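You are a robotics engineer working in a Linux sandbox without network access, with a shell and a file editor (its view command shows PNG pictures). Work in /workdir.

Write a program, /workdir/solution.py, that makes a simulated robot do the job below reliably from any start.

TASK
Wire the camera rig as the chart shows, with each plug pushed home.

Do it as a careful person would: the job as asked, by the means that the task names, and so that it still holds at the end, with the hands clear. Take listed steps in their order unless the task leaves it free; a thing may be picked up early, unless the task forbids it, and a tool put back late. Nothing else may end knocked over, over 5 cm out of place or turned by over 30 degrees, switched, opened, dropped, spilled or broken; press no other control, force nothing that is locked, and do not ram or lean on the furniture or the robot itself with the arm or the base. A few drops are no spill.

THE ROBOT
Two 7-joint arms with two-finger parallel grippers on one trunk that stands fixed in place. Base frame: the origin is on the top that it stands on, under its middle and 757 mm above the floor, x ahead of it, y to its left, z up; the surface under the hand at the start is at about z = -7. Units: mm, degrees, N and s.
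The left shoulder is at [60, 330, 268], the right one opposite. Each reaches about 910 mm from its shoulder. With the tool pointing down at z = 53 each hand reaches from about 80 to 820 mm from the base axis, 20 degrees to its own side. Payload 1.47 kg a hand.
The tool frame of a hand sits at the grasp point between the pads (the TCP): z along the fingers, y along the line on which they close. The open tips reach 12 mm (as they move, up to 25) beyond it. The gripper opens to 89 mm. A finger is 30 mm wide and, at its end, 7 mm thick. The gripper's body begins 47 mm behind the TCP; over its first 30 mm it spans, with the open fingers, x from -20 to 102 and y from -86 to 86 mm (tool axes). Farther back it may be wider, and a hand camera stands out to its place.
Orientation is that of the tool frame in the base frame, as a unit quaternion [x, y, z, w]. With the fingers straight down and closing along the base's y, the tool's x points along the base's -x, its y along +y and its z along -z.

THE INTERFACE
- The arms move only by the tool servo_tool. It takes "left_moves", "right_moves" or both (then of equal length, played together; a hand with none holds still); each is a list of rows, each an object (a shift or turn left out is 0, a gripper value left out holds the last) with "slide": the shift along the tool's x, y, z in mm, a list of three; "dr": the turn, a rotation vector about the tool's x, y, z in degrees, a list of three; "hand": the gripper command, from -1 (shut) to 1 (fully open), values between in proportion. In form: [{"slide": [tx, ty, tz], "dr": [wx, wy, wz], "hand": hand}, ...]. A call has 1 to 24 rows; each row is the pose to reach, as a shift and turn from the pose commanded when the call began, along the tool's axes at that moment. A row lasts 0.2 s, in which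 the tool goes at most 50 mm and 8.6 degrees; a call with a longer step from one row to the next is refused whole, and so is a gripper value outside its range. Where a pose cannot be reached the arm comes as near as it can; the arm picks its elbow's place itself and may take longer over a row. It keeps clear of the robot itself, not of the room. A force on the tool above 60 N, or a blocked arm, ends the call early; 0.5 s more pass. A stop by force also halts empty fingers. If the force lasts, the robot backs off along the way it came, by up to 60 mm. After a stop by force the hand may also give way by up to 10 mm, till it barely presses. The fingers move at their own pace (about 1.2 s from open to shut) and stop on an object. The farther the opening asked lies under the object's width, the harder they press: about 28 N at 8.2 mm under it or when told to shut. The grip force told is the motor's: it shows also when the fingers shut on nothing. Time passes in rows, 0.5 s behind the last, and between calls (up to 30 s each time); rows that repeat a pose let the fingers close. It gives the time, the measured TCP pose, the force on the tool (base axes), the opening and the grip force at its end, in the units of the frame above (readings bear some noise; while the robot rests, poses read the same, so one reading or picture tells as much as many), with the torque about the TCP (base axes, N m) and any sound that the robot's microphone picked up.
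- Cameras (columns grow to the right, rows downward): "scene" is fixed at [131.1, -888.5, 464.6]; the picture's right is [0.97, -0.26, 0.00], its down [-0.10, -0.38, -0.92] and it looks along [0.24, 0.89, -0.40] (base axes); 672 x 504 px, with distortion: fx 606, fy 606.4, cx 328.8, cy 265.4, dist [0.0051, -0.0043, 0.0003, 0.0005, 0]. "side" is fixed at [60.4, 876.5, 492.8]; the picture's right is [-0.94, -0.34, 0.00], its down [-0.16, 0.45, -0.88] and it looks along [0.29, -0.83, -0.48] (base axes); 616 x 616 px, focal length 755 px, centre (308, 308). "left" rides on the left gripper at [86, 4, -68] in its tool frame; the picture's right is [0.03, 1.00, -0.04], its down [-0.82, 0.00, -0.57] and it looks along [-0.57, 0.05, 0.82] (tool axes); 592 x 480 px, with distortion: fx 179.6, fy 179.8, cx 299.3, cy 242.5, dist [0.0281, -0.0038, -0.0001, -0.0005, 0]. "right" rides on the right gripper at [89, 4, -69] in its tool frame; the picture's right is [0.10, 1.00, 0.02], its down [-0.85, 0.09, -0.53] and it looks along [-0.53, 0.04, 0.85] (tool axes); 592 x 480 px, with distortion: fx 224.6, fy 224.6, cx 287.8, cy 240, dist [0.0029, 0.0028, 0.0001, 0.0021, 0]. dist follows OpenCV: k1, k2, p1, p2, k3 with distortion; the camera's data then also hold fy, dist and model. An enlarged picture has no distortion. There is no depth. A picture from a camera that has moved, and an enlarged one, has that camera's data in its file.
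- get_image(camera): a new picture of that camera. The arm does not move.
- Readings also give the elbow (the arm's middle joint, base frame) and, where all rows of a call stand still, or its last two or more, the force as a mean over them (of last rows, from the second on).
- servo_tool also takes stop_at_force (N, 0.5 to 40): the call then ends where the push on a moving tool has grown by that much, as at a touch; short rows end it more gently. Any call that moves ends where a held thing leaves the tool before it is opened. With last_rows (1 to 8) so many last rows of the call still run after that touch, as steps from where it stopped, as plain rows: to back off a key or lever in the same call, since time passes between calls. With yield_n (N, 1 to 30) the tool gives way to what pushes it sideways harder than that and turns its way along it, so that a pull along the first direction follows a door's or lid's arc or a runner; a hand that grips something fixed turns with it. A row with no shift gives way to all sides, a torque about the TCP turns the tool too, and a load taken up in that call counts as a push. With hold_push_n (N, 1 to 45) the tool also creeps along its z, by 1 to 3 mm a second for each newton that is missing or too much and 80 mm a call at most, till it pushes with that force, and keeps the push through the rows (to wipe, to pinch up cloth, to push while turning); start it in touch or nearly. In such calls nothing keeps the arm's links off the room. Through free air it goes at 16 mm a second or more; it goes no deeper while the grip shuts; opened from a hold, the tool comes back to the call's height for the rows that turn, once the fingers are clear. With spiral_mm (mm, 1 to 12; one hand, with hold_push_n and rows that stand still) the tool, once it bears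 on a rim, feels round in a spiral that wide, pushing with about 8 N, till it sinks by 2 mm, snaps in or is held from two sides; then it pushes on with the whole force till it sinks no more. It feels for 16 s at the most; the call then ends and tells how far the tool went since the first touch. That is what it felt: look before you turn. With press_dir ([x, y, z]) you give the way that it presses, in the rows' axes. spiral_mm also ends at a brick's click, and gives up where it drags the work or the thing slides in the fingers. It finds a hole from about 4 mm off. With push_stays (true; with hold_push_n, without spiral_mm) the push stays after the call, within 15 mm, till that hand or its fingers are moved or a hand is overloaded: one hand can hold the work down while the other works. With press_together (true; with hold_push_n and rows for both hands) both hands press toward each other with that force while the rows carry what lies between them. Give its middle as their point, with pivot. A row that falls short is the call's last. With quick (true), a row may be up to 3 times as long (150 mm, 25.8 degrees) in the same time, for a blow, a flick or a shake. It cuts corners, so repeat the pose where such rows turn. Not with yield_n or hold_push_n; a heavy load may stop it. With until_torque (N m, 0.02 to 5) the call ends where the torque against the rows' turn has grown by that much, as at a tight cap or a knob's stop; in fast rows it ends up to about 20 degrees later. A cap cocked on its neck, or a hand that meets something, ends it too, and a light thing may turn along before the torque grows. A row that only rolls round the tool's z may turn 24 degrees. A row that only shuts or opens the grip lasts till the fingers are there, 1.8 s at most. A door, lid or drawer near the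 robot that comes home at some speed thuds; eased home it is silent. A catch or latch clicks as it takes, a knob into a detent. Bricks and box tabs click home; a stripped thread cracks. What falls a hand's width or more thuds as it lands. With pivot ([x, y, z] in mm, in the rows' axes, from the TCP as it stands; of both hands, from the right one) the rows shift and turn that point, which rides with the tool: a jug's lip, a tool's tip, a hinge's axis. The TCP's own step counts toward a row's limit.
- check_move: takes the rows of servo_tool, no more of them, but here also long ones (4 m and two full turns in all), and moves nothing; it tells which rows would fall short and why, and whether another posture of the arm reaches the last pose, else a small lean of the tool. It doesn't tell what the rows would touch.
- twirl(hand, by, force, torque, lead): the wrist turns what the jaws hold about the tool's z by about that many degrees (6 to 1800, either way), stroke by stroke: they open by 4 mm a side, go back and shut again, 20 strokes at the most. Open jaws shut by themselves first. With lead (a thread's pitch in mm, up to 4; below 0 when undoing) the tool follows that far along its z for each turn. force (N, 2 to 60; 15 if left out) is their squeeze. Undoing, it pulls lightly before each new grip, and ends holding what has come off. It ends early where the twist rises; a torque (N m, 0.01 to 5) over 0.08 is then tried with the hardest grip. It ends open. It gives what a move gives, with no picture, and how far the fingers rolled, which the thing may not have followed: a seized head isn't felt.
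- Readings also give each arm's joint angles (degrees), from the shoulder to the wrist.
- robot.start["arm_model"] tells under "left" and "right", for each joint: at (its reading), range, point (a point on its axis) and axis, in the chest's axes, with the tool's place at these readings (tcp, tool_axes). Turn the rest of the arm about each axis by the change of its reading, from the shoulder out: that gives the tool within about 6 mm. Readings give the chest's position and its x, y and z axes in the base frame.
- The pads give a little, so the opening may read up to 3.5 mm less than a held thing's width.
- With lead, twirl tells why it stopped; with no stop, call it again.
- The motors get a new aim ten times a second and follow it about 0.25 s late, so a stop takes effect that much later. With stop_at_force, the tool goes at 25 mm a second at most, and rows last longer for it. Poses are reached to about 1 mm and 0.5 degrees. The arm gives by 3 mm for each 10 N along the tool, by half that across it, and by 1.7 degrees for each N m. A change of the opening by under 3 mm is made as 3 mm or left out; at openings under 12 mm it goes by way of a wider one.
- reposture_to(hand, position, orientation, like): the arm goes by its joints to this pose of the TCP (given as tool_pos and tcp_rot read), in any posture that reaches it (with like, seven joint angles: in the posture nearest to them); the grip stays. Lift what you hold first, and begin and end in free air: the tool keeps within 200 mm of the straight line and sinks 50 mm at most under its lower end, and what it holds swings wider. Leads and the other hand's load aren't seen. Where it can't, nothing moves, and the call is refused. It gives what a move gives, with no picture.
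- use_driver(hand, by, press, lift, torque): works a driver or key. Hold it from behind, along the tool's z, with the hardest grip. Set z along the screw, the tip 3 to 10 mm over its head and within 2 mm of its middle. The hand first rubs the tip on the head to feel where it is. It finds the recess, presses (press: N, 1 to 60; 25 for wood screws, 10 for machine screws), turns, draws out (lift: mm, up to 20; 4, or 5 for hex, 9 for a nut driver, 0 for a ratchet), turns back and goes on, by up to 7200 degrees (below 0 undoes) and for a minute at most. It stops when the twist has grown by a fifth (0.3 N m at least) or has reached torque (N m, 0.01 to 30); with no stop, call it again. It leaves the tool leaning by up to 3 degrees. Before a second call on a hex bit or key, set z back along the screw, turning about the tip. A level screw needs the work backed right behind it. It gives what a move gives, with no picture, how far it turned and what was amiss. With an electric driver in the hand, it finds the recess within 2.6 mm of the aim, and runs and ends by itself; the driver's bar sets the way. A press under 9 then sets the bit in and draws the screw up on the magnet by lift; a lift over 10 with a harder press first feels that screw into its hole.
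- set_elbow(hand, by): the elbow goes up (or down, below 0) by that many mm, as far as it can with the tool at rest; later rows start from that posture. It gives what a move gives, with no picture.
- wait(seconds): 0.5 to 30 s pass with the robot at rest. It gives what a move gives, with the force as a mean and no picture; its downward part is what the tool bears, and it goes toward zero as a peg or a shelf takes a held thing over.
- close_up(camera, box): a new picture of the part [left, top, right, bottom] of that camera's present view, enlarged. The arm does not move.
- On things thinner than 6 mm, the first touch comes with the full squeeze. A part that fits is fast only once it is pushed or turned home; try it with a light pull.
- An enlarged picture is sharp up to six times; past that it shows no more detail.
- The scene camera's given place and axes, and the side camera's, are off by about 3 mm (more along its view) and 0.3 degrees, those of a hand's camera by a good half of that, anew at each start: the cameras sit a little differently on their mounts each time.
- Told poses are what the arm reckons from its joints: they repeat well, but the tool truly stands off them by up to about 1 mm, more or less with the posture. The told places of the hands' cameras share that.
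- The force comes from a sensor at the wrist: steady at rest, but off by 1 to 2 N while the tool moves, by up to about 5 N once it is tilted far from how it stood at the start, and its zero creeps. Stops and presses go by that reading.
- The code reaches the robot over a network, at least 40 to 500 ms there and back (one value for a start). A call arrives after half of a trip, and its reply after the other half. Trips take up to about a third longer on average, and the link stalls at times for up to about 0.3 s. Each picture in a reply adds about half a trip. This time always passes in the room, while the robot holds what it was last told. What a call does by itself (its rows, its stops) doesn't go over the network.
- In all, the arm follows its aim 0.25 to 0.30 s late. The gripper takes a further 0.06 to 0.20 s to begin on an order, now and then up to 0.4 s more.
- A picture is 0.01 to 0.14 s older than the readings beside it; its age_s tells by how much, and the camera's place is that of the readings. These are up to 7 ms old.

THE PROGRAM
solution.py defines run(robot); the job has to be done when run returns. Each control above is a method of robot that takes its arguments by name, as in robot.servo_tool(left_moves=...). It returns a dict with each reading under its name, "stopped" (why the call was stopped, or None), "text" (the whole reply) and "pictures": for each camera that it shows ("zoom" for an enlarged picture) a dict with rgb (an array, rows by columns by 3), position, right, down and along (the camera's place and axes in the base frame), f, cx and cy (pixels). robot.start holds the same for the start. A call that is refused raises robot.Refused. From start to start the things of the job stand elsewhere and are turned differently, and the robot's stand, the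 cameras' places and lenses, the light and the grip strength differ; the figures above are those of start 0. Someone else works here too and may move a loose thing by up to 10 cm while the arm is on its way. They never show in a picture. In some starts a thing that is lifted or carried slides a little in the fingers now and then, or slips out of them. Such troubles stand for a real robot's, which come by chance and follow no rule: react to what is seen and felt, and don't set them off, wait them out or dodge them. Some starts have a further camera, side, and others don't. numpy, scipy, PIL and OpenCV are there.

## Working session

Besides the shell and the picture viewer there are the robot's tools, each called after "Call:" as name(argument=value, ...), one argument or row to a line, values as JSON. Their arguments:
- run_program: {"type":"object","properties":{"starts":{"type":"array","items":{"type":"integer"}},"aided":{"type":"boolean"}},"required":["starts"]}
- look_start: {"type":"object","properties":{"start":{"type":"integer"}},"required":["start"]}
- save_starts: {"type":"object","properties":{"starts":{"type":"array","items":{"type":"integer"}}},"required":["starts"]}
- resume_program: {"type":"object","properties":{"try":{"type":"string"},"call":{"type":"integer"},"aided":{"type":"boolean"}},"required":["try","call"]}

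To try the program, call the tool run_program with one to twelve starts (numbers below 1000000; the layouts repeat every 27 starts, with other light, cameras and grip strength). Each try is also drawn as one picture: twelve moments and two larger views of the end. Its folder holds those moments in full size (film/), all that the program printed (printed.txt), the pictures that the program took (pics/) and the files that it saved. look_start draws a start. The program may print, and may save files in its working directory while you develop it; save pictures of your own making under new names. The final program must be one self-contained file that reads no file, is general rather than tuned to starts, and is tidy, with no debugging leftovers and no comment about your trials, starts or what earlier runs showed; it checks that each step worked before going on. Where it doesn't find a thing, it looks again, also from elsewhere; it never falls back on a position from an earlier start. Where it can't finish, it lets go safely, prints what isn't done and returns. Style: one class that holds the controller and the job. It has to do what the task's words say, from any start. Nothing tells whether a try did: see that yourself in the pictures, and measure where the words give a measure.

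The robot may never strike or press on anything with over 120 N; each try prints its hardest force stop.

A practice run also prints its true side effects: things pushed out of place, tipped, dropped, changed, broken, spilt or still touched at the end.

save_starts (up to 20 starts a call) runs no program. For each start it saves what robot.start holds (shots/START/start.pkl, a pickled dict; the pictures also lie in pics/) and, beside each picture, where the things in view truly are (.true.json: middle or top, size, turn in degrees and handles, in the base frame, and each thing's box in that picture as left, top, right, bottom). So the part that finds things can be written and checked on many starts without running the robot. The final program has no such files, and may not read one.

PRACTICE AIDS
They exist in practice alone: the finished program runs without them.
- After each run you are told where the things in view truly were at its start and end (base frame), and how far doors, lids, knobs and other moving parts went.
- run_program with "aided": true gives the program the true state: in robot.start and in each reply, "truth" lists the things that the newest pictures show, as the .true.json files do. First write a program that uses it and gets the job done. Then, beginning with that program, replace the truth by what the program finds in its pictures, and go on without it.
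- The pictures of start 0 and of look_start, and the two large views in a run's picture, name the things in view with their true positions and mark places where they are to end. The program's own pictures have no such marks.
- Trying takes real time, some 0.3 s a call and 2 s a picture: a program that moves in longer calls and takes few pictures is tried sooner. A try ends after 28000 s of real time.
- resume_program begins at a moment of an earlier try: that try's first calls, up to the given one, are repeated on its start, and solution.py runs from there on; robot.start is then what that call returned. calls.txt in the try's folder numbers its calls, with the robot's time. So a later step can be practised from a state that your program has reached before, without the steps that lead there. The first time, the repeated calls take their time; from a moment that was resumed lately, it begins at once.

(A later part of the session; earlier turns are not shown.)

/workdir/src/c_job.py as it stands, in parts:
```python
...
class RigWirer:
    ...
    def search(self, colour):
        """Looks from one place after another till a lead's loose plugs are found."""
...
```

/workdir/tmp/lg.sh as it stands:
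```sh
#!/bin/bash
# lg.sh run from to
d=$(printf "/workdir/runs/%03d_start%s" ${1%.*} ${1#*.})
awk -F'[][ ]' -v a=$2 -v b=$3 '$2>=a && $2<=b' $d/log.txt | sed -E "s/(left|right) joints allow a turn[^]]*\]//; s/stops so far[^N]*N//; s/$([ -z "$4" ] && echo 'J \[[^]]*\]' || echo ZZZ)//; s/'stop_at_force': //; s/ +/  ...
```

Call:
run_program(
  starts=[0,1,2,3],
  aided=true,
)

```text
start 0: the program ran to its end; ended at 759 s after 415 calls; force stops 0; side effects: none; picture: runs/008_start0/film.png
truly, at the start (base frame, mm): red lead middle [125.0, 148.0, -4.0]; red plug middle [198.0, 219.0, -1.0], turned -83.0 degrees; red plug middle [258.0, 219.0, -1.0], turned -51.0 degrees; blue lead middle [234.0, 322.0, -4.0]; blue plug middle [257.0, 426.0, -1.0], turned -43.0 degrees; blue plug middle [336.0, 420.0, -1.0], turned -27.0 degrees; black lead middle [189.0, -8.0, -4.0]; black plug middle [287.0, 84.0, -1.0], turned -42.0 degrees; black plug middle [287.0, 33.0, -1.0], turned -40.0 degrees; green lead middle [191.0, -141.0, -3.0]; green plug middle [278.0, -211.0, -1.0], turned -89.0 degrees; green plug middle [341.0, -85.0, -1.0], turned -79.0 degrees; white lead middle [240.0, -98.0, -4.0]; white plug middle [368.0, -113.0, -1.0], turned -77.0 degrees; white plug middle [348.0, -27.0, -1.0], turned -77.0 degrees; yellow lead middle [266.0, -339.0, -4.0]
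truly, at the end (base frame, mm): red lead middle [300.0, 277.0, 9.0]; red plug middle [394.0, 429.0, 26.0], turned -85.0 degrees; red plug middle [416.0, 145.0, 26.0], turned -86.0 degrees; blue lead middle [291.0, 213.0, 9.0]; blue plug middle [391.0, 332.0, 26.0], turned -81.0 degrees; blue plug middle [409.0, 104.0, 26.0], turned -90.0 degrees; black lead middle [293.0, 147.0, 7.0]; black plug middle [399.0, 239.0, 26.0], turned -85.0 degrees; black plug middle [413.0, 61.0, 25.0], turned -86.0 degrees; green lead middle [309.0, -81.0, 8.0]; green plug middle [433.0, -159.0, 26.0], turned -86.0 degrees; green plug middle [418.0, 19.0, 26.0], turned -85.0 degrees; white lead middle [321.0, -146.0, 9.0]; white plug middle [438.0, -254.0, 26.0], turned -86.0 degrees; white plug middle [420.0, -23.0, 26.0], turned -84.0 degrees; yellow lead middle [338.0, -213.0, 11.0]
Not plugged in: []

start 1: the program ran to its end; ended at 852 s after 433 calls; force stops 0; side effects: none; picture: runs/008_start1/film.png
truly, at the start (base frame, mm): red lead middle [284.0, 178.0, 2.0]; red plug middle [421.0, 158.0, 6.0], turned -116.0 degrees; red plug middle [382.0, 79.0, 6.0], turned -115.0 degrees; blue lead middle [299.0, 252.0, 4.0]; blue plug middle [332.0, 400.0, 6.0], turned -21.0 degrees; blue plug middle [409.0, 292.0, 6.0], turned -29.0 degrees; black lead middle [289.0, 98.0, 3.0]; black plug middle [412.0, 118.0, 6.0], turned -103.0 degrees; black plug middle [404.0, 28.0, 6.0], turned -102.0 degrees; green lead middle [226.0, -207.0, 3.0]; green plug middle [338.0, -259.0, 6.0], turned -89.0 degrees; green plug middle [357.0, -144.0, 6.0], turned -74.0 degrees; white lead middle [268.0, -7.0, 2.0]; white plug middle [350.0, -102.0, 6.0], turned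 -110.0 degrees; white plug middle [384.0, -44.0, 6.0], turned -140.0 degrees; yellow lead middle [232.0, -228.0, 2.0]
truly, at the end (base frame, mm): red lead middle [407.0, 231.0, 18.0]; red plug middle [528.0, 377.0, 33.0], turned -98.0 degrees; red plug middle [488.0, 98.0, 33.0], turned -98.0 degrees; blue lead middle [383.0, 194.0, 17.0]; blue plug middle [504.0, 285.0, 33.0], turned -98.0 degrees; blue plug middle [471.0, 57.0, 33.0], turned -99.0 degrees; black lead middle [366.0, 125.0, 12.0]; black plug middle [491.0, 190.0, 32.0], turned -97.0 degrees; black plug middle [465.0, 14.0, 32.0], turned -98.0 degrees; green lead middle [360.0, -117.0, 28.0]; green plug middle [435.0, -206.0, 33.0], turned -98.0 degrees; green plug middle [460.0, -30.0, 34.0], turned -96.0 degrees; white lead middle [337.0, -151.0, 15.0]; white plug middle [420.0, -299.0, 33.0], turned -99.0 degrees; white plug middle [453.0, -71.0, 32.0], turned -99.0 degrees; yellow lead middle [330.0, -239.0, 15.0]
Not plugged in: []

start 2: the program ran to its end; ended at 1091 s after 519 calls; force stops 0; side effects: none; picture: runs/008_start2/film.png
truly, at the start (base frame, mm): red lead middle [282.0, 318.0, -4.0]; red plug middle [404.0, 258.0, -1.0], turned -133.0 degrees; red plug middle [346.0, 196.0, -1.0], turned -136.0 degrees; blue lead middle [255.0, 386.0, -4.0]; blue plug middle [370.0, 432.0, -1.0], turned -84.0 degrees; blue plug middle [380.0, 347.0, 0.0], turned -92.0 degrees; black lead middle [322.0, 161.0, -5.0]; black plug middle [479.0, 135.0, -1.0], turned -99.0 degrees; black plug middle [349.0, 57.0, -1.0], turned -142.0 degrees; green lead middle [222.0, -126.0, -2.0]; green plug middle [310.0, -243.0, -1.0], turned -129.0 degrees; green plug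 middle [324.0, -157.0, -1.0], turned -139.0 degrees; white lead middle [251.0, -57.0, -4.0]; white plug middle [357.0, -88.0, -1.0], turned -78.0 degrees; white plug middle [383.0, -11.0, -1.0], turned -88.0 degrees; yellow lead middle [129.0, -105.0, -1.0]
truly, at the end (base frame, mm): red lead middle [446.0, 232.0, 17.0]; red plug middle [558.0, 388.0, 25.0], turned -102.0 degrees; red plug middle [496.0, 107.0, 25.0], turned -103.0 degrees; blue lead middle [399.0, 202.0, 9.0]; blue plug middle [528.0, 297.0, 25.0], turned -101.0 degrees; blue plug middle [478.0, 69.0, 26.0], turned -102.0 degrees; black lead middle [376.0, 132.0, 6.0]; black plug middle [508.0, 204.0, 24.0], turned -102.0 degrees; black plug middle [469.0, 30.0, 24.0], turned -103.0 degrees; green lead middle [362.0, -80.0, 13.0]; green plug middle [424.0, -186.0, 25.0], turned -105.0 degrees; green plug middle [462.0, -11.0, 24.0], turned -102.0 degrees; white lead middle [379.0, -92.0, 12.0]; white plug middle [505.0, -82.0, 72.0], turned -72.0 degrees; white plug middle [437.0, 24.0, -1.0], turned -52.0 degrees; yellow lead middle [319.0, -210.0, 8.0]
Not plugged in: [('white', 'CAMERA B'), ('white', 'USB 2')]

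start 3: the program ran to its end; ended at 742 s after 378 calls; force stops 0; side effects: none; picture: runs/008_start3/film.png
truly, at the start (base frame, mm): red lead middle [327.0, 187.0, 3.0]; red plug middle [430.0, 104.0, 6.0], turned -146.0 degrees; red plug middle [411.0, 93.0, 6.0], turned -116.0 degrees; blue lead middle [313.0, 295.0, 2.0]; blue plug middle [385.0, 409.0, 5.0], turned -48.0 degrees; blue plug middle [427.0, 334.0, 5.0], turned -48.0 degrees; black lead middle [279.0, 39.0, 3.0]; black plug middle [396.0, -11.0, 6.0], turned -137.0 degrees; black plug middle [353.0, -56.0, 6.0], turned -118.0 degrees; green lead middle [170.0, -119.0, 3.0]; green plug middle [273.0, -221.0, 5.0], turned -133.0 degrees; green plug middle [263.0, -137.0, 5.0], turned -163.0 degrees; white lead middle [198.0, 0.0, 2.0]; white plug middle [312.0, -70.0, 5.0], turned -104.0 degrees; white plug middle [321.0, 25.0, 5.0], turned -95.0 degrees; yellow lead middle [143.0, -202.0, 4.0]
truly, at the end (base frame, mm): red lead middle [400.0, 256.0, 17.0]; red plug middle [539.0, 380.0, 32.0], turned -104.0 degrees; red plug middle [469.0, 103.0, 32.0], turned -104.0 degrees; blue lead middle [382.0, 220.0, 17.0]; blue plug middle [506.0, 290.0, 32.0], turned -104.0 degrees; blue plug middle [448.0, 66.0, 32.0], turned -107.0 degrees; black lead middle [348.0, 122.0, 15.0]; black plug middle [482.0, 198.0, 32.0], turned -103.0 degrees; black plug middle [437.0, 25.0, 32.0], turned -104.0 degrees; green lead middle [298.0, -111.0, 14.0]; green plug middle [386.0, -190.0, 32.0], turned -105.0 degrees; green plug middle [429.0, -17.0, 32.0], turned -102.0 degrees; white lead middle [286.0, -153.0, 16.0]; white plug middle [360.0, -282.0, 32.0], turned -102.0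 degrees; white plug middle [417.0, -56.0, 32.0], turned -104.0 degrees; yellow lead middle [283.0, -204.0, 17.0]
Not plugged in: []
```

```bash
cd /workdir && python tmp/brief.py runs/008*
```

```text
== runs/008_start0
< choose_order [black, green, blue, white, red, yellow]
36 bla(288,84,47) 1.15>POWER c.81 L H(-2,1,-2).91T(-1,-1,0) P(6,2,2) snap gap0.4/.63
61 bla(315,35,-38) 1.23>DC IN c.86(z-2,p-0,r42)T(z-1,p0) L H(-1,0,-2).83T(-1,-1,-0) P(0,2,2) snap gap0.7/.78
91 gre(342,-84,12) 1.32>LAN c.81 R H(-1,0,-4).93T(-1,-1,0) P(6,1,0) snap gap0.3/.71
112 gre(273,-210,-42) 1.34>NETWORK c.76 R H(-1,0,-4).93T(-2,-1,0) P(6,0,0) snap gap1.2/.50
134 blu(338,422,63) 1.24>USB 1 c.90 L11@-15 L-out H(-2,0,-4).94T(-1,-1,-0) P(4,0,2) snap gap-0.3/.77
163 blu(255,372,72) 1.28>CAMERA A c.89 L-corner-reloc
180 blu(317,314,36) 1.33>CAMERA A c.87 L H(-1,1,-4).94T(0,-1,0) P(7,2,1) snap gap0.2/.82
202 whi(394,-112,4) 1.26>CAMERA B c.90 R H(-1,0,-4).83T(-2,-1,0) P(4,1,1) snap gap1.6/.76
228 whi(411,-8,42) 1.34>USB 2 L6@-0 R-cord-reloc
244 whi(366,-63,24) 1.31>USB 2 c.86 L1@0 R H(0,1,-3).78T(-4,-1,0) P(4,-3,1) snap gap-2.3/.79
272 red(212,217,13) 1.35>STOP BUT c.68 R-out-reloc
293 red(258,214,30) 1.25>STOP c.37(z-2,p-1,r38)T(z-1,p0) L23@-50 !grip MISS
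309 red(287,223,21) 1.32>STOP c.51 L112@-15 L-out H(10,1,-3).65T(11,-1,-1) P(6,0,0) snap gap0.3/.61
336 red(333,252,-5) 1.32>STOP BUT c.52 L33@-30 L-out H(-1,0,-2).58T(0,-1,-1) P(7,1,0) snap gap-0.3/.44
366 yel(378,-303,-10) 1.26>FORCE c.64 R H(0,1,-0).00 P(10,-1,2) snap gap-1.9/.74
391 yel(376,-375,-58) 1.23>LOAD CEL c.83 R H(1,0,1).84 P(10,-2,4) snap gap1.4/.55
t 759 ])} real 1114 cpu 16
== runs/008_start1
< choose_order [black, green, yellow, white, red, blue]
36 bla(412,116,-17) 0.98>POWER c.72(z-1,p1,r-37)T(z-1,p0) L H(-2,1,-3).87T(-0,-1,0) P(4,-3,2) snap gap0.2/.64
64 bla(406,26,-27) 1.05>DC IN c.73(z-2,p-0,r-39)T(z-1,p0) L H(-1,1,-2).88T(-1,-1,-0) P(3,0,2) snap gap0.3/.71
94 gre(359,-145,16) 1.32>LAN c.75 R H(-0,1,-3).90T(-1,-1,0) P(5,-1,2) snap gap-0.9/.62
121 gre(344,-257,-38) 1.31>NETWORK c.80 L12@-0 R-out H(-1,1,-4).92T(-1,-1,-1) P(5,-1,0) snap gap0.1/.51
149 yel(363,-290,-10) 1.33>LOAD CEL c.75 R H(-1,0,-2).88 P(7,-1,1) snap gap-0.4/.61
178 yel(343,-227,29) 1.33>FORCE c.73 L4@0 R H(-0,1,-1).87 P(5,0,1) snap gap-1.0/.71
207 whi(353,-102,-20) 1.33>CAMERA B c.85 L1@0 R H(-1,1,-4).86T(-1,-1,0) P(2,0,2) snap gap-0.5/.74
234 whi(419,-37,4) 1.24>USB 2 c.73 L80@-15 R-out H(1,1,-2).52T(0,-1,0) P(2,0,-1) snap gap-0.3/.56
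269 red(412,161,-26) 1.34>STOP BUT c.53 L11@10 L H(-1,0,-2).59T(-1,-1,0) P(7,-1,1) snap gap1.0/.45
300 red(417,38,-72) 1.32>STOP c.64 R-out H(0,1,-1).70T(-2,0,-0) P(7,-1,1) snap gap-0.9/.56
336 blu(411,298,38) 1.27>USB 1 c.74 L121@-50 L-out H(7,1,-5).41T(9,-0,-1) P(4,0,-2) !push H(0,0,4).28 !insert
380 blu(431,241,14) 1.32>USB 1 c.88(z-1,p-6,r-4)T(z-0,p-4) L H(-1,1,-1).83T(-1,0,3) P(4,2,3) snap gap0.4/.65
408 blu(338,399,76) 1.28>CAMERA A c.82(z-3,p-2,r-4)T(z-1,p0) L H(-1,0,-4).86T(-0,-2,-0) P(3,1,2) snap gap0.0/.82
t 852 ])} real 1336 cpu 16
== runs/008_start2
< choose_order [green, black, white, red, blue, yellow]
37 gre(325,-158,-49) 1.35>LAN c.80 R H(-0,0,-4).78T(-2,2,-2) P(4,0,0) snap gap-0.3/.69
66 gre(310,-241,-57) 1.33>NETWORK c.80 R H(-0,1,-3).83T(-1,0,0) P(4,-1,1) snap gap0.2/.49
90 bla(484,135,-9) 1.21>POWER c.78(z1,p-1,r-18)T(z1,p0) L H(-0,1,-1).73T(-2,0,0) P(7,-2,1) snap gap0.5/.60
112 bla(354,54,-65) 1.24>DC IN c.84(z1,p-0,r43)T(z1,p0) R H(-0,1,-0).74T(-2,0,0) P(5,-1,1) snap gap1.2/.76
138 whi(390,-9,-10) 0.94>USB 2 c.75 L2@0 R H(-0,0,-2).55T(-1,1,-0) P(1,0,-2) snap gap0.1/.23
174 whi(445,-57,-12) 0.93>USB 2 c.16(z20,p-17,r10) c.16(z1,p33,r-9) MISS
186 whi(452,-38,1) 1.00>USB 2 L10@0 R-cord-reloc pop
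203 whi(430,-43,12) 1.03>CAMERA B c.80 L20@-50 !grip MISS
219 whi(444,-25,17) 1.06>CAMERA B !grip MISS
232 red(350,183,-46) 1.28>STOP c.58 L11@-20 L-out H(1,1,-1).64T(-2,1,-0) P(7,-2,0) snap gap0.2/.59
258 red(445,286,-10) 1.31>STOP BUT c.64 !reach Lb H(-0,0,-1).61T(-2,1,0) P(7,-1,0) snap gap-0.6/.44
291 blu(446,428,70) 1.25>USB 1 c.89 L !carry !insert
312 blu(460,257,3) 1.29>USB 1 c.86 L !carry !insert !carry
334 blu(370,401,61) 1.29>CAMERA A c.87 L H(-1,0,-2).75T(-3,1,0) P(2,-1,1) snap gap-0.2/.80
359 blu(437,106,-38) 1.30>USB 1 c.76(z17,p9,r2)T(z18,p10) L23@-55 L-out H(8,1,-0).33T(14,-8,7) P(6,-12,5) !slip !push H(-7,-0,2).13 !insert
392 blu(458,46,-53) 1.25>USB 1 L3@0 R-cord-reloc
410 blu(326,134,-55) 1.31>USB 1 c.71 L18@-45 !grip MISS
428 blu(360,115,-44) 1.34>USB 1 c.88 L H(0,0,-4).81T(-2,1,-2) P(4,0,1) snap gap-0.5/.77
454 yel(216,-136,-96) 1.34>LOAD CEL c.90 L1@0 R H(-0,1,0).92 P(6,-1,1) snap gap-0.7/.64
475 yel(391,-70,5) 1.20>FORCE c.64 L38@45 R H(-0,-0,-0).02 !insert
495 yel(358,-84,17) 1.07>FORCE c.62(z4,p-5,r1) L17@0 R H(-1,0,-3).64 P(6,-1,1) snap gap0.8/.72
t 1091 ])} real 1698 cpu 23
== runs/008_start3
< choose_order [red, black, green, blue, white, yellow]
36 red(403,97,-26) 1.34>STOP c.68 L2@0 L-out H(0,-0,-2).67T(-0,-1,-0) P(7,-1,0) snap gap0.4/.60
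62 red(424,118,-73) 1.26>STOP BUT L1@0 Lb-cord-reloc
81 red(447,279,-4) 1.33>STOP BUT c.63 L H(1,0,-1).65T(0,0,-0) P(7,-2,0) snap gap0.8/.45
106 bla(398,-13,-46) 1.05>POWER c.84(z-1,p-1,r44)T(z0,p0) L H(-0,1,-2).97T(0,0,0) P(5,-2,1) snap gap-0.0/.79
128 bla(352,-51,-51) 1.15>DC IN c.81(z1,p-3,r18)T(z0,p-2) R H(-1,1,-2).87T(-2,0,-0) P(5,-1,1) snap gap0.2/.60
150 gre(264,-134,-72) 1.34>LAN c.80 R H(-0,0,-3).93T(-2,0,-0) P(2,0,0) snap gap0.1/.61
175 gre(290,-230,-68) 1.34>NETWORK c.77 R H(-1,0,-3).92T(-1,-0,0) P(5,-2,0) snap gap-1.5/.50
197 blu(434,348,38) 1.28>USB 1 c.84 L108@-0 L H(-1,1,-4).84T(-1,-0,0) P(6,-1,0) snap gap0.6/.66
218 blu(422,438,66) 1.26>CAMERA A c.89 L H(-1,1,-3).92T(-0,-1,0) P(4,1,0) snap gap-0.3/.81
243 whi(315,-67,-13) 1.31>CAMERA B c.90 R !slip !carry !insert
259 whi(317,-67,-13) 1.30>CAMERA B c.90 R H(-1,1,-3).77T(-1,-0,-1) P(6,-2,0) snap gap0.5/.75
280 whi(376,45,51) 1.08>USB 2 c.77 L10@-15 L-out H(-2,0,-3).84T(-0,-0,0) P(5,-1,0) snap gap3.3/.75
305 yel(247,-302,-86) 1.30>FORCE !reach c.80 L17@-40 L-out H(-0,1,-1).94 P(5,-3,1) snap gap2.6/.70
334 yel(212,-253,-73) 1.32>LOAD CEL !reach c.83 L-reloc
355 yel(293,-300,-50) 1.31>LOAD CEL c.84 R H(0,0,-0).98 P(9,-3,2) snap gap0.7/.76
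t 742 ])} real 1135 cpu 15
```

```bash
cd /workdir && tmp/lg.sh 8.2 134 200 | head -90; ls runs/008_start2 runs/008_start2/film
```

```text
[135 271] . r 13 [279.9 -590.6 280.5] F [0.6 -0.2 -0.1] w 22.8 0.0 
[136 275] . l 13 [390.9 146.9 372.5] F [1.0 -0.2 -0.4] w 22.8 0.0 
[138 275] < search [{colour=white pose=[432.1 -74.5 -1.8 7.2 0. 0. ] score=1.35} {colour=white pose=[390.2 -9. -1.8 -9.7 0. 0. ] score=0.94}]
[138 275] > plug_in [{colour=white pose=[390.2 -9. -1.8 -9.7 0. 0. ] score=0.94} {name=USB 2 colour=white place=[468.8 -54.4 24.9] filled=False} False]
[139 280] . l 13 [278.3 591.7 280.2] F [1.2 -0.1 -0.3] w 22.8 0.0 
[140 284] . r 16 [380.1 -6.6 143.4] F [0.1 0.0 0.1] w 22.8 0.0 
[142 286] . r 3 [393.9 71.0 143.2] F [0.2 0.0 -0.3] w 22.8 0.1 
[143 286] fit close_look [-2.2 -0.8 0.8 0. -0.5 -1. ] 0.75 true [-2.9 -0.7 0.8 0.2 0. ]
[143 286] < close_look {colour=white pose=[388.7 -10.4 -1.8 -12.2 0. -1. ]}
[143 286] landing 2 [0. 0. 0.] 9.0
[145 290] . r 1 [393.6 71.0 143.0] F [0.2 0.0 0.0] w 26.8 0.1 
[146 292] . r 7 [379.4 -7.9 40.1] F [0.0 0.0 -0.4] w 26.8 0.1 
[147 295] . r 9 {4.0} [380.8 -8.1 18.2] F [0.4 0.1 -0.2] w 26.8 0.1 
[148 296] . r 1 [380.7 -8.0 18.3] F [0.5 0.4 0.2] w 17.6 26.1 
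[148 296] < grip True
[148 296] < fetch {hand=right grip=[379.9 -8.5 18. -12.2 0. 0. ] part=body direct=True roll=0.00 cost=0.47 middle=[ 8.3 -0. -20.1] back_out=0}
[149 301] . r 7 {10.0} [381.8 -35.7 44.2] F [-0.3 -0.6 -0.4] w 17.6 25.9 
[149 301] < carry True
[150 301] fit look_in_hand [-0.4 -0.4 0.3 -0.4 -2.2 1.1] 0.55 true [-1.4 0.1 0.8 0.4 -0.1]
[150 301] < look_in_hand {middle=[ 7.9 -0.4 -19.7] tip=[ 32.1 -0.5 -20.6] pitch=-2.21}
[151 305] . r 6 {10.0} [431.3 -45.9 44.3] F [-3.2 1.6 -1.3] w 17.6 25.7 
[152 307] . r 9 {4.0} [437.2 -45.8 46.0] F [-3.8 2.6 -2.7] w 17.6 25.5 
[153 315] . r 3 {'hold_push_n': 10.0 'spiral_mm': 4} [438.4 -46.1 43.6] F [-3.1 0.2 -0.5] w 17.6 25.9 went: [1.3 -0.2 -2.4] stopped in row 3 it sank and bears again or is held from two sides; the commanded pose
[154 316] . r 1 [438.7 -46.4 43.9] F [-8.1 -0.3 3.5] w 17.6 25.8 
[155 317] . r 1 [438.9 -46.4 44.1] F [-12.4 -1.3 3.2] w 17.6 25.8 
[156 318] . r 1 [439.9 -47.2 43.9] F [-13.4 0.7 1.0] w 17.6 25.7 
[157 319] . r 1 [440.1 -47.3 44.0] F [-17.6 1.5 1.2] w 17.6 25.9 
[158 320] . r 1 [441.8 -47.7 43.4] F [-19.7 1.0 1.9] w 17.6 25.7 
[159 321] . r 1 [442.3 -48.0 43.6] F [-23.0 2.8 0.7] w 17.6 25.6 
[160 322] . r 1 [446.1 -49.0 44.2] F [-21.0 3.5 -1.8] w 17.6 25.9 heard: snap
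[161 323] . r 1 [445.8 -48.9 43.8] F [-15.4 2.6 -0.1] w 17.6 25.8 
[162 324] . r 1 [445.6 -48.7 43.7] F [-11.8 0.7 0.4] w 17.6 26.1 
[163 326] . r 1 [445.9 -48.8 44.1] F [-9.8 2.1 -0.2] w 17.6 25.8 
[163 326] < push True
[163 326] < insert True
[164 328] . r 1 [445.2 -48.6 43.4] F [-2.5 0.6 -0.6] w 27.6 0.1 
[165 330] . r 5 {20.0} [443.0 -48.6 58.9] F [-8.9 4.3 -8.8] w 28.0 1.2 
[166 332] . r 3 [449.3 -50.9 147.6] F [-0.4 0.0 -0.6] w 27.6 0.0 
[167 332] fit gap [-0.1 0.6 -0. 0.7 0. 0.3] 0.23 true [-1.2 0.7 -0.9 -0.5 1. ]
[167 332] < gap None
[168 335] . r 8 [325.3 -144.4 372.5] F [0.0 0.0 -0.2] w 27.6 0.1 
[171 340] . r 13 [282.4 -591.3 279.6] F [0.5 -0.2 -0.3] w 27.6 0.1 
[172 344] . l 13 [390.6 148.8 371.0] F [1.5 -0.2 0.1] w 22.8 0.0 
[174 344] < search [{colour=white pose=[452.5 -37.7 -1.8 1.1 0. 0. ] score=1.00} {colour=white pose=[444.9 -56.6 -1.8 -11.9 0. 0. ] score=0.93}]
[174 344] > plug_in [{colour=white pose=[444.9 -56.6 -1.8 -11.9 0. 0. ] score=0.93} {name=USB 2 colour=white place=[468.8 -54.4 24.9] filled=False} False]
[175 350] . l 13 [281.2 589.4 279.7] F [1.4 -0.3 0.0] w 22.8 0.0 
[176 354] . r 16 [436.1 -53.9 142.6] F [0.1 -0.3 -0.4] w 27.6 0.1 
[178 356] . r 3 [453.6 23.2 143.3] F [0.2 -0.1 -0.8] w 27.6 0.0 
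[179 356] fit close_look [ -9.4 -0.6 20.4 0.1 -16.9 9.8] 0.16 true None
[179 356] fit close_look [ 0.7 -2.9 1.2 9.1 32.6 -9.3] 0.16 true None
[179 356] < close_look None
[179 356] < fetch None
[180 361] . r 9 [325.9 -144.5 371.5] F [0.0 0.1 -0.4] w 27.6 0.0 
[183 366] . r 13 [278.6 -589.4 280.9] F [0.2 -0.1 0.0] w 27.6 0.0 
[184 369] . l 13 [391.2 147.0 371.4] F [0.8 0.1 0.2] w 22.8 0.2 
[186 369] < search [{colour=white pose=[452.2 -38.4 -1.8 0.7 0. 0. ] score=1.00}]
[186 369] > plug_in [{colour=white pose=[452.2 -38.4 -1.8 0.7 0. 0. ] score=1.00} {name=USB 2 colour=white place=[468.8 -54.4 24.9] filled=False} False]
[187 374] . l 13 [278.9 591.2 279.0] F [1.1 -0.3 0.0] w 22.8 0.0 
[188 379] . r 15 [290.0 -46.0 141.4] F [0.0 -0.5 -0.4] w 27.6 0.1 
[189 379] landing 10 [0. 0. 0.] 9.0
[191 382] . r 1 [289.4 -45.2 141.2] F [-0.3 -0.7 -0.2] w 16.4 0.1 
[192 384] . r 5 [286.5 -44.2 38.3] F [-0.1 -0.8 -0.7] w 16.4 0.0 
[193 386] . r 9 {4.0} [288.1 -43.7 18.5] F [0.1 -0.8 0.3] w 16.4 0.2 stopped in row 9 FORCE
[194 388] . r 1 [288.4 -43.7 18.6] F [1.3 -0.7 0.2] w 3.6 26.0 
[194 388] < grip True
[194 388] < fetch {hand=right grip=[287.6 -43.6 17. 37.7 0. 0. ] part=cord direct=False roll=0.00 cost=12.71 middle=[132.6 -0. -20.3] back_out=0}
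[195 390] . r 6 {10.0} [283.0 -40.0 21.9] F [-0.2 -0.4 -0.1] w 3.6 25.7 heard: pop stopped in row 3 FORCE
[195 390] < free_place [243. 34.3 18. 24.5 0. 0. ]
[195 390] > lay_down [right [243. 34.3 18. 24.5 0. 0. ]]
[196 398] . r 11 {10.0} [242.9 34.8 29.5] F [0.5 -0.4 -0.2] w 3.6 25.9 
[196 398] < carry True
[197 400] . r 4 {10.0} [243.6 34.5 20.2] F [0.4 -0.2 -0.3] w 3.6 26.1 
[198 401] . r 1 [243.6 34.4 20.1] F [0.2 -0.1 -0.4] w 37.6 0.1 
[199 403] . r 4 {20.0} [243.3 34.6 39.9] F [-0.2 -0.5 -0.2] w 37.6 0.1 
[200 404] . r 3 [242.9 34.3 142.5] F [-0.4 -0.1 0.0] w 37.6 0.0 
runs/008_start2:
calls.txt
ev.pkl
film
film.png
log.txt
pics
printed.txt
solution.py

runs/008_start2/film:
00_0s.png
01_40s.png
02_77s.png
03_126s.png
04_188s.png
05_266s.png
06_335s.png
07_470s.png
08_653s.png
09_812s.png
10_954s.png
11_1091s.png
```

```bash
cd /workdir && python tmp/show.py a 3 520 400 8.2:137p,143c,152f,167f,173p,185p
```

```text
(no output)
```

View /workdir/tmp/a.png

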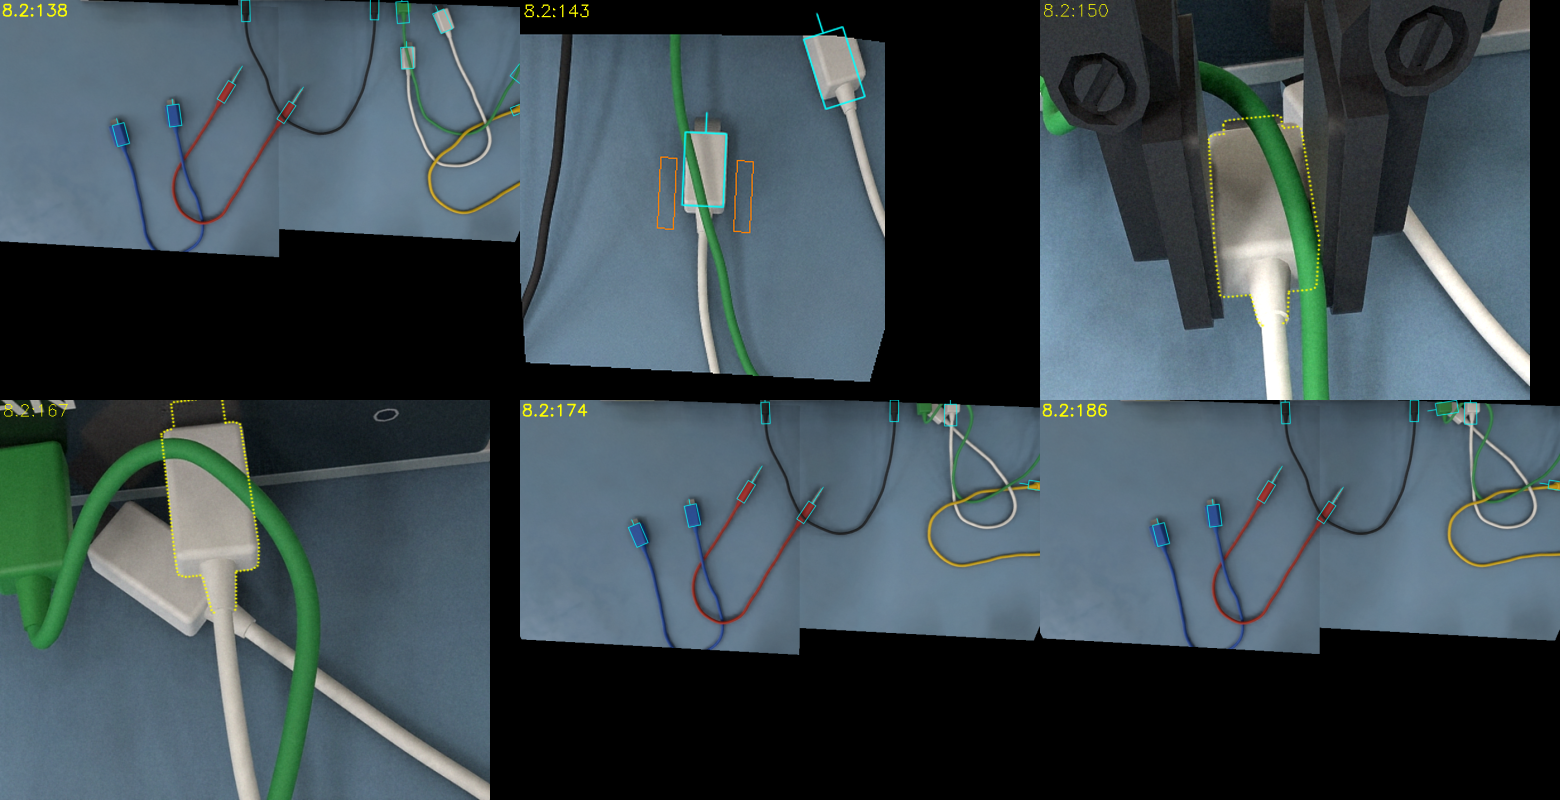

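```bash
cd /workdir && tmp/lg.sh 8.2 203 228 | grep -v "^\[[0-9 ]*\] [<>] \(search\|close_look\|grip\|fetch None\)" ; echo; tmp/lg.sh 8.2 297 331 | grep -v "search\|close_look"; echo; tmp/lg.sh 8.3 249 256
```

```text
[203 407] > plug_in [{colour=white pose=[430.5 -43.3 -1.8 12. 0. 0. ] score=1.03} {name=CAMERA B colour=white place=[ 418.4 -282.9 25. ] filled=False} True]
[204 411] . r 8 [420.6 -44.0 142.3] F [0.4 -0.3 -0.1] w 37.6 0.1 
[206 413] . r 3 [403.3 33.7 141.2] F [-0.1 0.2 0.0] w 37.6 0.0 
[207 413] fit close_look [-2.6 -1. 0.6 -0.7 -3.1 -2. ] 0.80 true [-3.5 -0.5 0.8 -0.2 -1. ]
[207 413] landing 20 [-50. 0. 0.] 9.0
[209 415] . r 1 [403.2 33.4 141.3] F [-0.2 -0.5 0.1] w 26.4 0.0 
[210 417] . r 7 [371.6 -55.5 40.2] F [0.4 -0.3 -0.2] w 26.4 0.1 
[211 420] . r 9 {4.0} [371.5 -54.5 17.9] F [0.1 -0.2 0.3] w 26.4 0.1 stopped in row 9 FORCE
[212 423] . r 10 {10.0} [419.6 -45.2 18.3] F [-0.4 -0.6 -0.3] w 26.4 0.0 
[213 425] . r 1 [417.6 -44.1 18.0] F [-3.2 1.2 0.6] w 7.2 26.0 
[214 426] . r 1 [420.1 -45.5 18.2] F [-0.5 -0.2 0.4] w 26.8 0.1 
[215 428] . r 4 {20.0} [419.9 -45.7 38.2] F [-0.4 -0.6 -0.7] w 26.8 0.1 
[216 430] . r 3 [419.5 -45.8 142.3] F [0.1 -0.4 -0.5] w 26.8 0.0 
[217 432] . r 8 [327.2 -145.4 371.2] F [0.2 0.1 -0.4] w 26.8 0.1 
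[219 432] > plug_in [{colour=white pose=[443.8 -24.8 -1.8 17. 0. 0. ] score=1.06} {name=CAMERA B colour=white place=[ 418.4 -282.9 25. ] filled=False} False]
[220 436] . r 7 [398.8 -36.8 142.7] F [0.3 0.3 -0.5] w 26.8 0.1 
[221 436] landing 0 [0. 0. 0.] 9.0
[223 438] . r 1 [398.8 -37.2 142.6] F [0.3 -0.5 -0.5] w 16.8 0.0 
[224 440] . r 5 [399.6 -38.3 39.0] F [0.1 -0.4 -0.2] w 16.8 0.1 
[225 442] . r 9 {4.0} [399.7 -36.8 22.0] F [0.4 -0.7 1.1] w 16.8 0.1 stopped in row 9 FORCE
[226 444] . r 1 [399.2 -37.5 21.9] F [0.8 -1.3 1.9] w 22.8 0.0 
[227 446] . r 5 {20.0} [398.7 -36.9 41.6] F [0.1 -0.3 -0.3] w 22.8 0.2 
[228 447] . r 3 [398.7 -37.4 142.6] F [-0.4 -0.3 -0.2] w 22.8 0.1 
[228 447] > wire [red]

[297 597] . l 1 [367.3 446.8 142.4] F [1.0 0.4 -0.1] w 26.8 0.1 
[298 600] . l 7 [443.2 418.9 39.6] F [0.9 0.7 -0.1] w 26.8 0.0 
[299 602] . l 9 {4.0} [443.5 418.3 18.4] F [1.0 0.5 -0.2] w 26.8 0.1 
[300 604] . l 1 [443.5 418.3 18.5] F [1.1 0.4 0.3] w 17.6 26.1 
[300 604] < grip True
[300 604] < fetch {hand=left grip=[443.3 418.6 18. 69.8 0. 0. ] part=body direct=True roll=0.00 cost=0.47 middle=[ 9.2 0. -20.3] back_out=0}
[301 620] . l 22 {10.0} [416.3 113.7 70.5] F [4.4 5.6 -1.4] w 17.6 26.0 stopped in row 20 FORCE
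[302 622] . l 5 {10.0} [417.4 110.2 71.2] F [4.5 6.8 -1.4] w 17.6 26.2 stopped in row 3 FORCE
[303 623] . l 5 {10.0} [417.9 108.8 71.9] F [4.9 7.3 -1.5] w 17.6 25.8 stopped in row 3 FORCE
[303 623] < carry False
[303 623] < insert False
[303 623] < free_place [451. 257.5 18. -12.5 0. 0. ]
[303 623] > lay_down [left [451. 257.5 18. -12.5 0. 0. ]]
[304 632] . l 12 {10.0} [448.6 254.1 27.8] F [0.8 0.6 -0.1] w 17.6 26.1 
[305 637] . l 7 {10.0} [451.0 257.3 30.1] F [0.8 0.6 0.0] w 17.6 25.9 
[305 637] < carry True
[306 638] . l 4 {10.0} [451.6 257.4 19.6] F [0.9 0.7 -0.2] w 17.6 26.3 
[307 640] . l 1 [451.4 257.4 19.6] F [0.8 0.8 0.0] w 37.6 0.1 
[308 642] . l 5 {20.0} [450.7 257.8 39.5] F [0.7 0.6 -0.2] w 37.6 0.0 
[309 643] . l 3 [451.1 257.4 142.2] F [0.9 0.5 -0.4] w 37.6 0.0 
[310 645] . l 7 [390.6 147.5 371.7] F [0.6 1.0 -0.4] w 37.6 0.1 
[312 645] > plug_in [{colour=blue pose=[460. 256.6 -1.8 2.9 0. 0. ] score=1.29} {name=USB 1 colour=blue place=[495.5 65. 25. ] filled=False} False]
[313 649] . l 7 [450.0 256.6 141.7] F [1.1 0.8 -0.3] w 37.6 0.0 
[315 651] . l 3 [445.4 336.1 141.6] F [0.8 0.9 -0.2] w 37.6 0.1 
[316 651] landing 0 [0. 0. 0.] 9.0
[318 653] . l 1 [445.7 335.8 141.7] F [0.7 0.8 -0.2] w 26.4 0.1 
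[319 656] . l 6 [452.1 256.2 39.8] F [0.8 1.0 -0.1] w 26.4 0.1 
[320 659] . l 9 {4.0} [450.7 255.9 18.3] F [0.8 0.9 -0.1] w 26.4 0.0 
[321 660] . l 1 [450.8 255.9 18.5] F [0.6 1.1 0.2] w 17.6 25.8 
[321 660] < grip True
[321 660] < fetch {hand=left grip=[451.6 255.9 18. 1.9 0. 0. ] part=body direct=True roll=0.00 cost=0.40 middle=[ 9.7 -0. -20.3] back_out=0}
[322 670] . l 14 {10.0} [417.7 109.7 71.3] F [4.3 4.5 -1.4] w 17.6 25.7 stopped in row 12 FORCE
[323 672] . l 5 {10.0} [417.5 109.0 71.3] F [4.6 5.2 -1.7] w 17.6 26.3 stopped in row 3 FORCE
[324 674] . l 5 {10.0} [418.7 107.7 72.0] F [3.9 5.4 -1.4] w 17.6 25.8 stopped in row 3 FORCE
[324 674] < carry False
[324 674] < insert False
[324 674] < free_place [413.4 81.6 18. -13.5 0. 0. ]
[324 674] > lay_down [left [413.4 81.6 18. -13.5 0. 0. ]]
[325 675] . l 6 {10.0} [420.2 105.5 70.3] F [3.1 6.4 -1.0] w 17.6 26.0 stopped in row 3 FORCE
[326 677] . l 6 {10.0} [420.7 104.8 71.0] F [3.7 7.2 -1.2] w 17.6 26.2 stopped in row 3 FORCE
[327 679] . l 6 {10.0} [421.8 104.8 72.0] F [3.3 6.9 -1.1] w 17.6 26.0 stopped in row 3 FORCE
[327 679] < carry False
[328 683] . l 15 {10.0} [426.6 104.0 30.2] F [2.4 4.2 2.9] w 17.6 26.1 stopped in row 15 FORCE
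[329 686] . l 1 [426.7 104.8 30.7] F [1.4 3.2 0.0] w 38.0 0.0 
[330 687] . l 4 {20.0} [424.6 103.3 49.5] F [0.8 1.2 -0.2] w 37.6 0.1 
[331 689] . l 3 [424.8 103.7 142.0] F [0.9 1.1 0.1] w 37.6 0.0 

[249 476] . r 1 [323.3 14.1 149.9] F [0.1 0.3 0.6] w 28.0 0.1 
[250 478] . r 6 [305.4 -67.0 47.3] F [-0.1 0.5 0.3] w 28.0 0.2 
[251 481] . r 9 {4.0} [305.0 -66.9 25.7] F [-0.4 0.6 1.0] w 28.0 0.0 
[252 482] . r 1 [305.1 -66.9 25.8] F [-0.3 0.6 1.0] w 18.1 28.3 
[252 482] < grip True
[252 482] < fetch {hand=right grip=[305.1 -66.9 25.6 -14.5 0. 0. ] part=body direct=True roll=0.00 cost=0.38 middle=[ 9. 0. -20.] back_out=0}
[253 484] . r 15 {10.0} [305.1 -67.1 64.7] F [-0.4 0.4 0.6] w 0.0 22.4 stopped in row 3 the held thing left the tool; the commanded pose is now the measured one
[253 484] < carry False
[253 484] < insert False
[253 484] < free_place [ 311.9 -215.1 25.6 -15.1 0. 0. ]
[253 484] > lay_down [right [ 311.9 -215.1 25.6 -15.1 0. 0. ]]
[254 486] . r 1 [305.1 -67.0 64.7] F [-0.5 0.6 0.6] w 37.9 0.0 
[255 488] . r 5 {20.0} [304.9 -67.1 84.8] F [0.2 0.2 0.6] w 37.9 0.2 
[256 488] . r 2 [304.8 -67.1 149.8] F [0.1 0.4 0.2] w 37.9 0.0 
```

```bash
cd /workdir && python tmp/show.py a 4 400 330 8.2:203p,207c,219p,222c,291p,312p,334p,359p,364f,364g,372f,392p
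```

```text
(no output)
```

View /workdir/tmp/a.png

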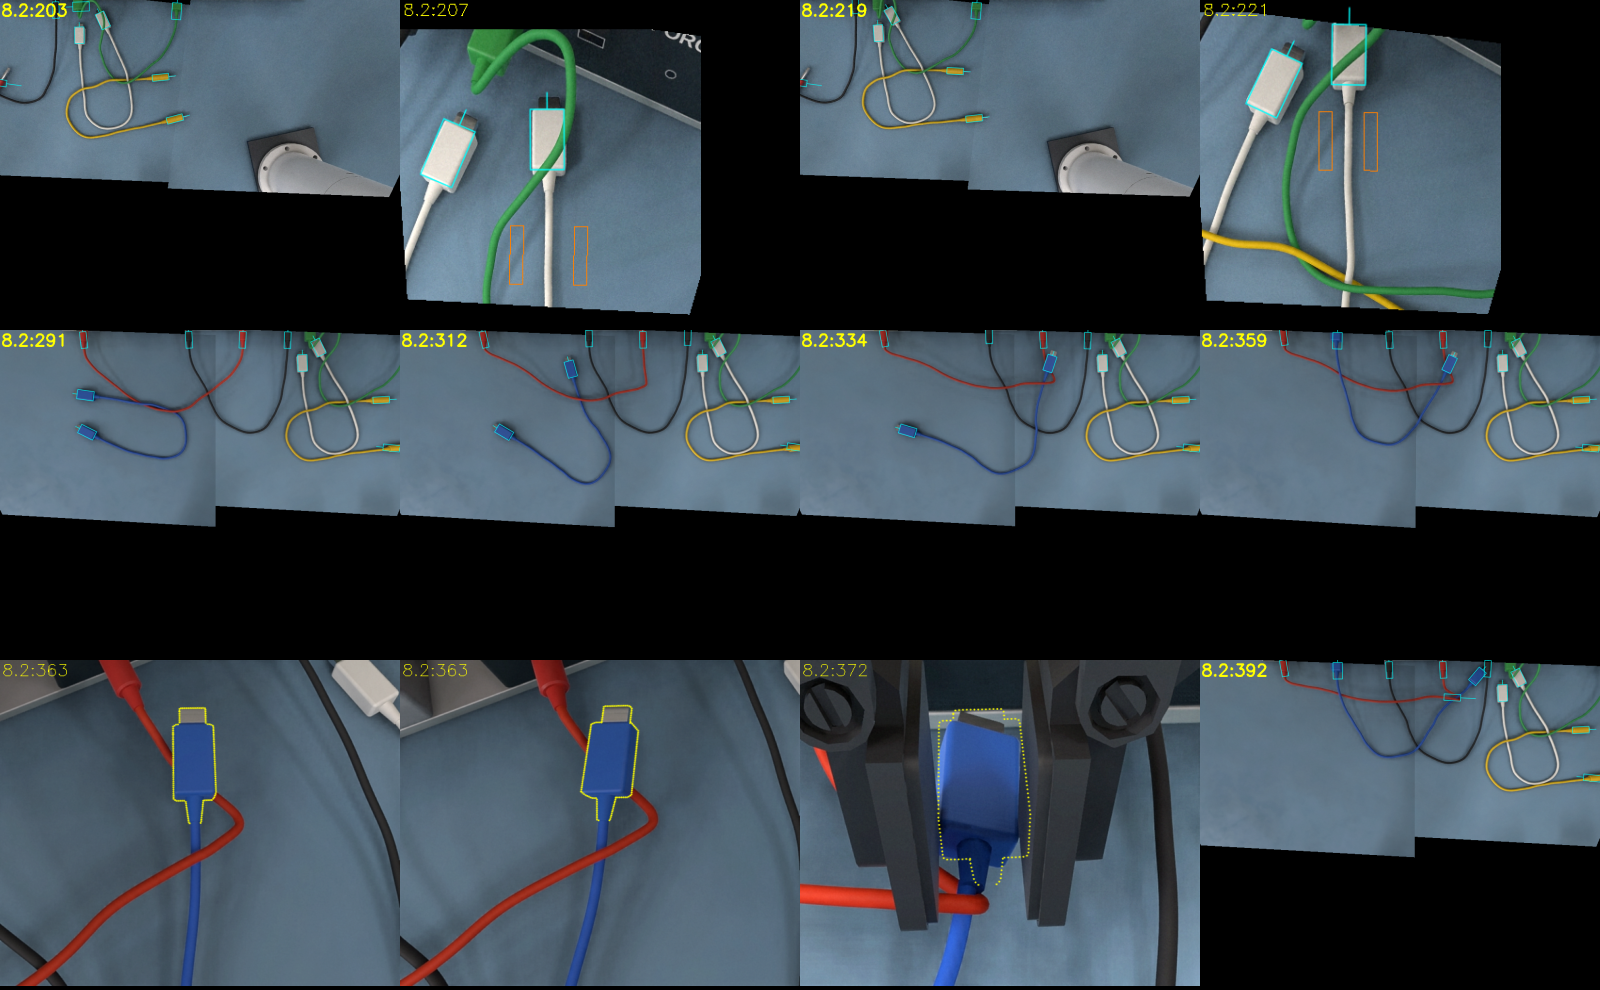

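```bash
cd /workdir && tmp/lg.sh 8.1 346 372 | cut -c1-150; echo; tmp/lg.sh 8.2 482 488 | cut -c1-150;  python - <<'E'
import re,glob
for f in sorted(glob.glob('/workdir/runs/008*/log.txt')):
    out=[];mx=0;n=0;on=False
    for l in open(f):
        if '> wire' in l: col=l.split('[')[-1][:3]
        if 'hold_push' in l: on=True;mx=0;n=0
        elif on and '   . ' in l:
            F=[float(a) for a in re.search(r'F \[(.*?)\]',l)[1].split(',')]; mx=max(mx,(F[0]**2+F[1]**2)**.5); n+=1
        if '< push' in l: on=False; out.append(f'{col}{mx:.0f}/{n}'+('' if 'True' in l else '!'))
    print(f[-14:-8],*out)
E
python tmp/show.py a 4 400 330 8.1:340c,349f,8.2:479c,486f,414c,8.0:297c,313c,8.2:500p
```

```text
[346 651] . l 1 [403.0 292.8 26.1] F [0.0 -0.2 -0.3] w 18.8 22.7 
[346 651] < grip True
[346 651] < fetch {hand=left grip=[403.2 293. 26.9 37.7 0. 0. ] part=body direct=True roll=0.00 cost=0.39 middle=[ 9.3 0. -18.9] back_out=27.00}
[347 652] . l 3 {10.0} [398.4 289.4 29.2] F [1.7 1.7 0.2] w 22.1 22.9 stopped in row 2 FORCE
[348 656] . l 17 {10.0} [400.7 282.8 79.8] F [4.1 3.7 -1.5] w 22.1 23.0 stopped in row 4 FORCE
[349 658] . l 14 {10.0} [401.1 277.2 81.3] F [-0.1 -0.6 -0.2] w 21.6 22.6 stopped in row 2 FORCE
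[350 668] . l 14 {10.0} [400.0 65.5 52.1] F [0.1 0.2 -0.2] w 21.3 22.3 
[350 668] < carry True
[351 668] fit look_in_hand [ 7.2 -0. 0.9 0.1 -4.6 -0.3] 0.41 true [ 8.7 -1.1 -0.1 -11.7 -0.9]
[351 668] < look_in_hand {middle=[ 16.5 -0. -18.1] tip=[ 42.1 0. -20.1] pitch=-4.62}
[352 671] . l 5 {10.0} [441.0 59.0 53.0] F [-0.2 0.0 -0.4] w 21.3 23.0 
[353 674] . l 7 {4.0} [445.9 59.0 53.4] F [-0.2 0.1 -0.1] w 21.3 22.9 stopped in row 7 FORCE
[354 691] . l 3 {'hold_push_n': 10.0 'spiral_mm': 4} [450.1 58.2 50.4] F [-11.8 6.8 11.4] w 18.8 22.5 went: [4.2 -0.2 -2.3]
[355 692] . l 1 [450.6 57.9 49.0] F [-16.2 6.9 11.9] w 18.8 22.9 
[356 693] . l 1 [451.0 57.7 48.4] F [-19.4 6.7 11.0] w 18.8 22.8 
[357 694] . l 1 [451.2 57.5 46.6] F [-22.9 7.5 11.4] w 18.8 22.9 
[358 696] . l 1 [452.0 57.5 45.4] F [-25.7 7.8 11.5] w 18.8 22.9 
[359 697] . l 1 [453.4 57.5 43.2] F [-27.9 9.9 9.4] w 18.8 22.9 
[360 698] . l 1 [454.2 57.6 42.6] F [-32.4 10.3 10.8] w 18.5 22.7 
[361 699] . l 1 [456.9 57.1 40.4] F [-28.3 8.0 3.1] w 18.5 22.7 
[362 700] . l 1 [458.8 57.0 39.0] F [-32.9 10.2 6.5] w 18.5 22.8 
[363 701] . l 1 [460.8 56.8 37.2] F [-34.8 10.9 6.9] w 18.5 22.7 
[364 702] . l 1 [463.3 56.4 35.1] F [-34.8 10.9 6.9] w 18.5 23.6 
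[365 703] . l 1 [465.6 56.2 33.8] F [-36.6 10.9 7.1] w 18.5 22.3 
[366 704] . l 1 [469.3 55.4 32.0] F [-36.1 11.9 7.1] w 18.5 23.4 
[367 705] . l 1 [471.1 55.1 30.6] F [-37.1 11.0 5.4] w 18.5 22.5 
[368 706] . l 1 [472.2 55.1 30.2] F [-29.1 9.3 7.2] w 18.5 22.7 
[369 707] . l 1 [472.6 55.0 29.6] F [-19.1 6.9 5.6] w 18.5 23.1 
[370 708] . l 1 [472.6 55.1 29.7] F [-18.8 7.6 7.9] w 18.5 23.3 
[370 708] < push False
[371 712] . l 16 [408.2 62.2 53.6] F [0.1 0.0 -0.3] w 18.5 22.9 
[372 712] fit look_in_hand [ 0.3 0.1 0.1 -0.2 4.2 0. ] 0.28 true None
[372 712] < look_in_hand None
[372 712] < insert False
[372 712] < free_place [432. 239.9 26.9 -8.7 0. 0. ]
[372 712] > lay_down [left [432. 239.9 26.9 -8.7 0. 0. ]]

[482 1014] . r 7 [420.2 -67.5 39.9] F [-0.3 -0.4 0.2] w 18.8 0.1 
[483 1016] . r 9 {4.0} [420.8 -66.3 21.9] F [-0.3 -0.1 1.2] w 18.8 0.0 stopped in row 9 FORCE
[484 1019] . r 9 {10.0} [380.5 -72.2 21.9] F [0.5 -0.3 -0.2] w 18.8 0.1 
[485 1021] . r 1 [380.8 -72.2 22.0] F [0.1 -0.3 -0.3] w 12.0 25.6 
[485 1021] < grip True
[485 1021] < fetch {hand=right grip=[380.6 -69.5 18. 4.8 0. 0. ] part=body direct=True roll=0.00 cost=0.42 middle=[ 9. 0. -23.7] back_out=0}
[486 1025] . r 8 {10.0} [368.4 -73.7 44.1] F [-0.1 -0.1 -0.1] w 12.0 25.7 
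[486 1025] < carry True
[487 1025] fit look_in_hand [-0.1 0. -0. 0. -0. 0. ] 0.02 true None
[487 1025] < look_in_hand None
[487 1025] < insert False
[487 1025] < free_place [ 368.6 -112.1 18. -13. 0. 0. ]
[487 1025] > lay_down [right [ 368.6 -112.1 18. -13. 0. 0. ]]
[488 1031] . r 7 {10.0} [368.3 -113.0 29.3] F [-0.3 -0.1 0.0] w 12.0 26.4 
[488 1031] < carry True
start0 bla10/4 bla17/8 gre0/0 gre0/0 blu17/6 blu0/0 whi14/4 whi14/6 red7/4 red15/6 yel10/4 yel10/5
start1 bla20/7 bla18/8 gre15/6 gre15/6 yel22/8 yel20/8 whi16/6 whi32/11 red20/9 red21/12 blu39/16! blu20/7 blu16/6
start2 gre16/8 gre8/2 bla0/0 bla0/0 whi23/10 red9/3 red10/6 blu14/4 blu4/9! blu12/4 yel0/0 yel12/5
start3 red10/4 red12/4 bla0/0 bla0/0 gre10/4 gre0/0 blu0/0 blu14/3 whi0/0 whi0/0 yel12/3 yel12/4Traceback (most recent call last):
  File "/workdir/tmp/show.py", line 5, in <module>
    k,cs=a.split(':'); run=rundir(k); E=events(run)
    ^^^^
ValueError: too many values to unpack (expected 2)
```

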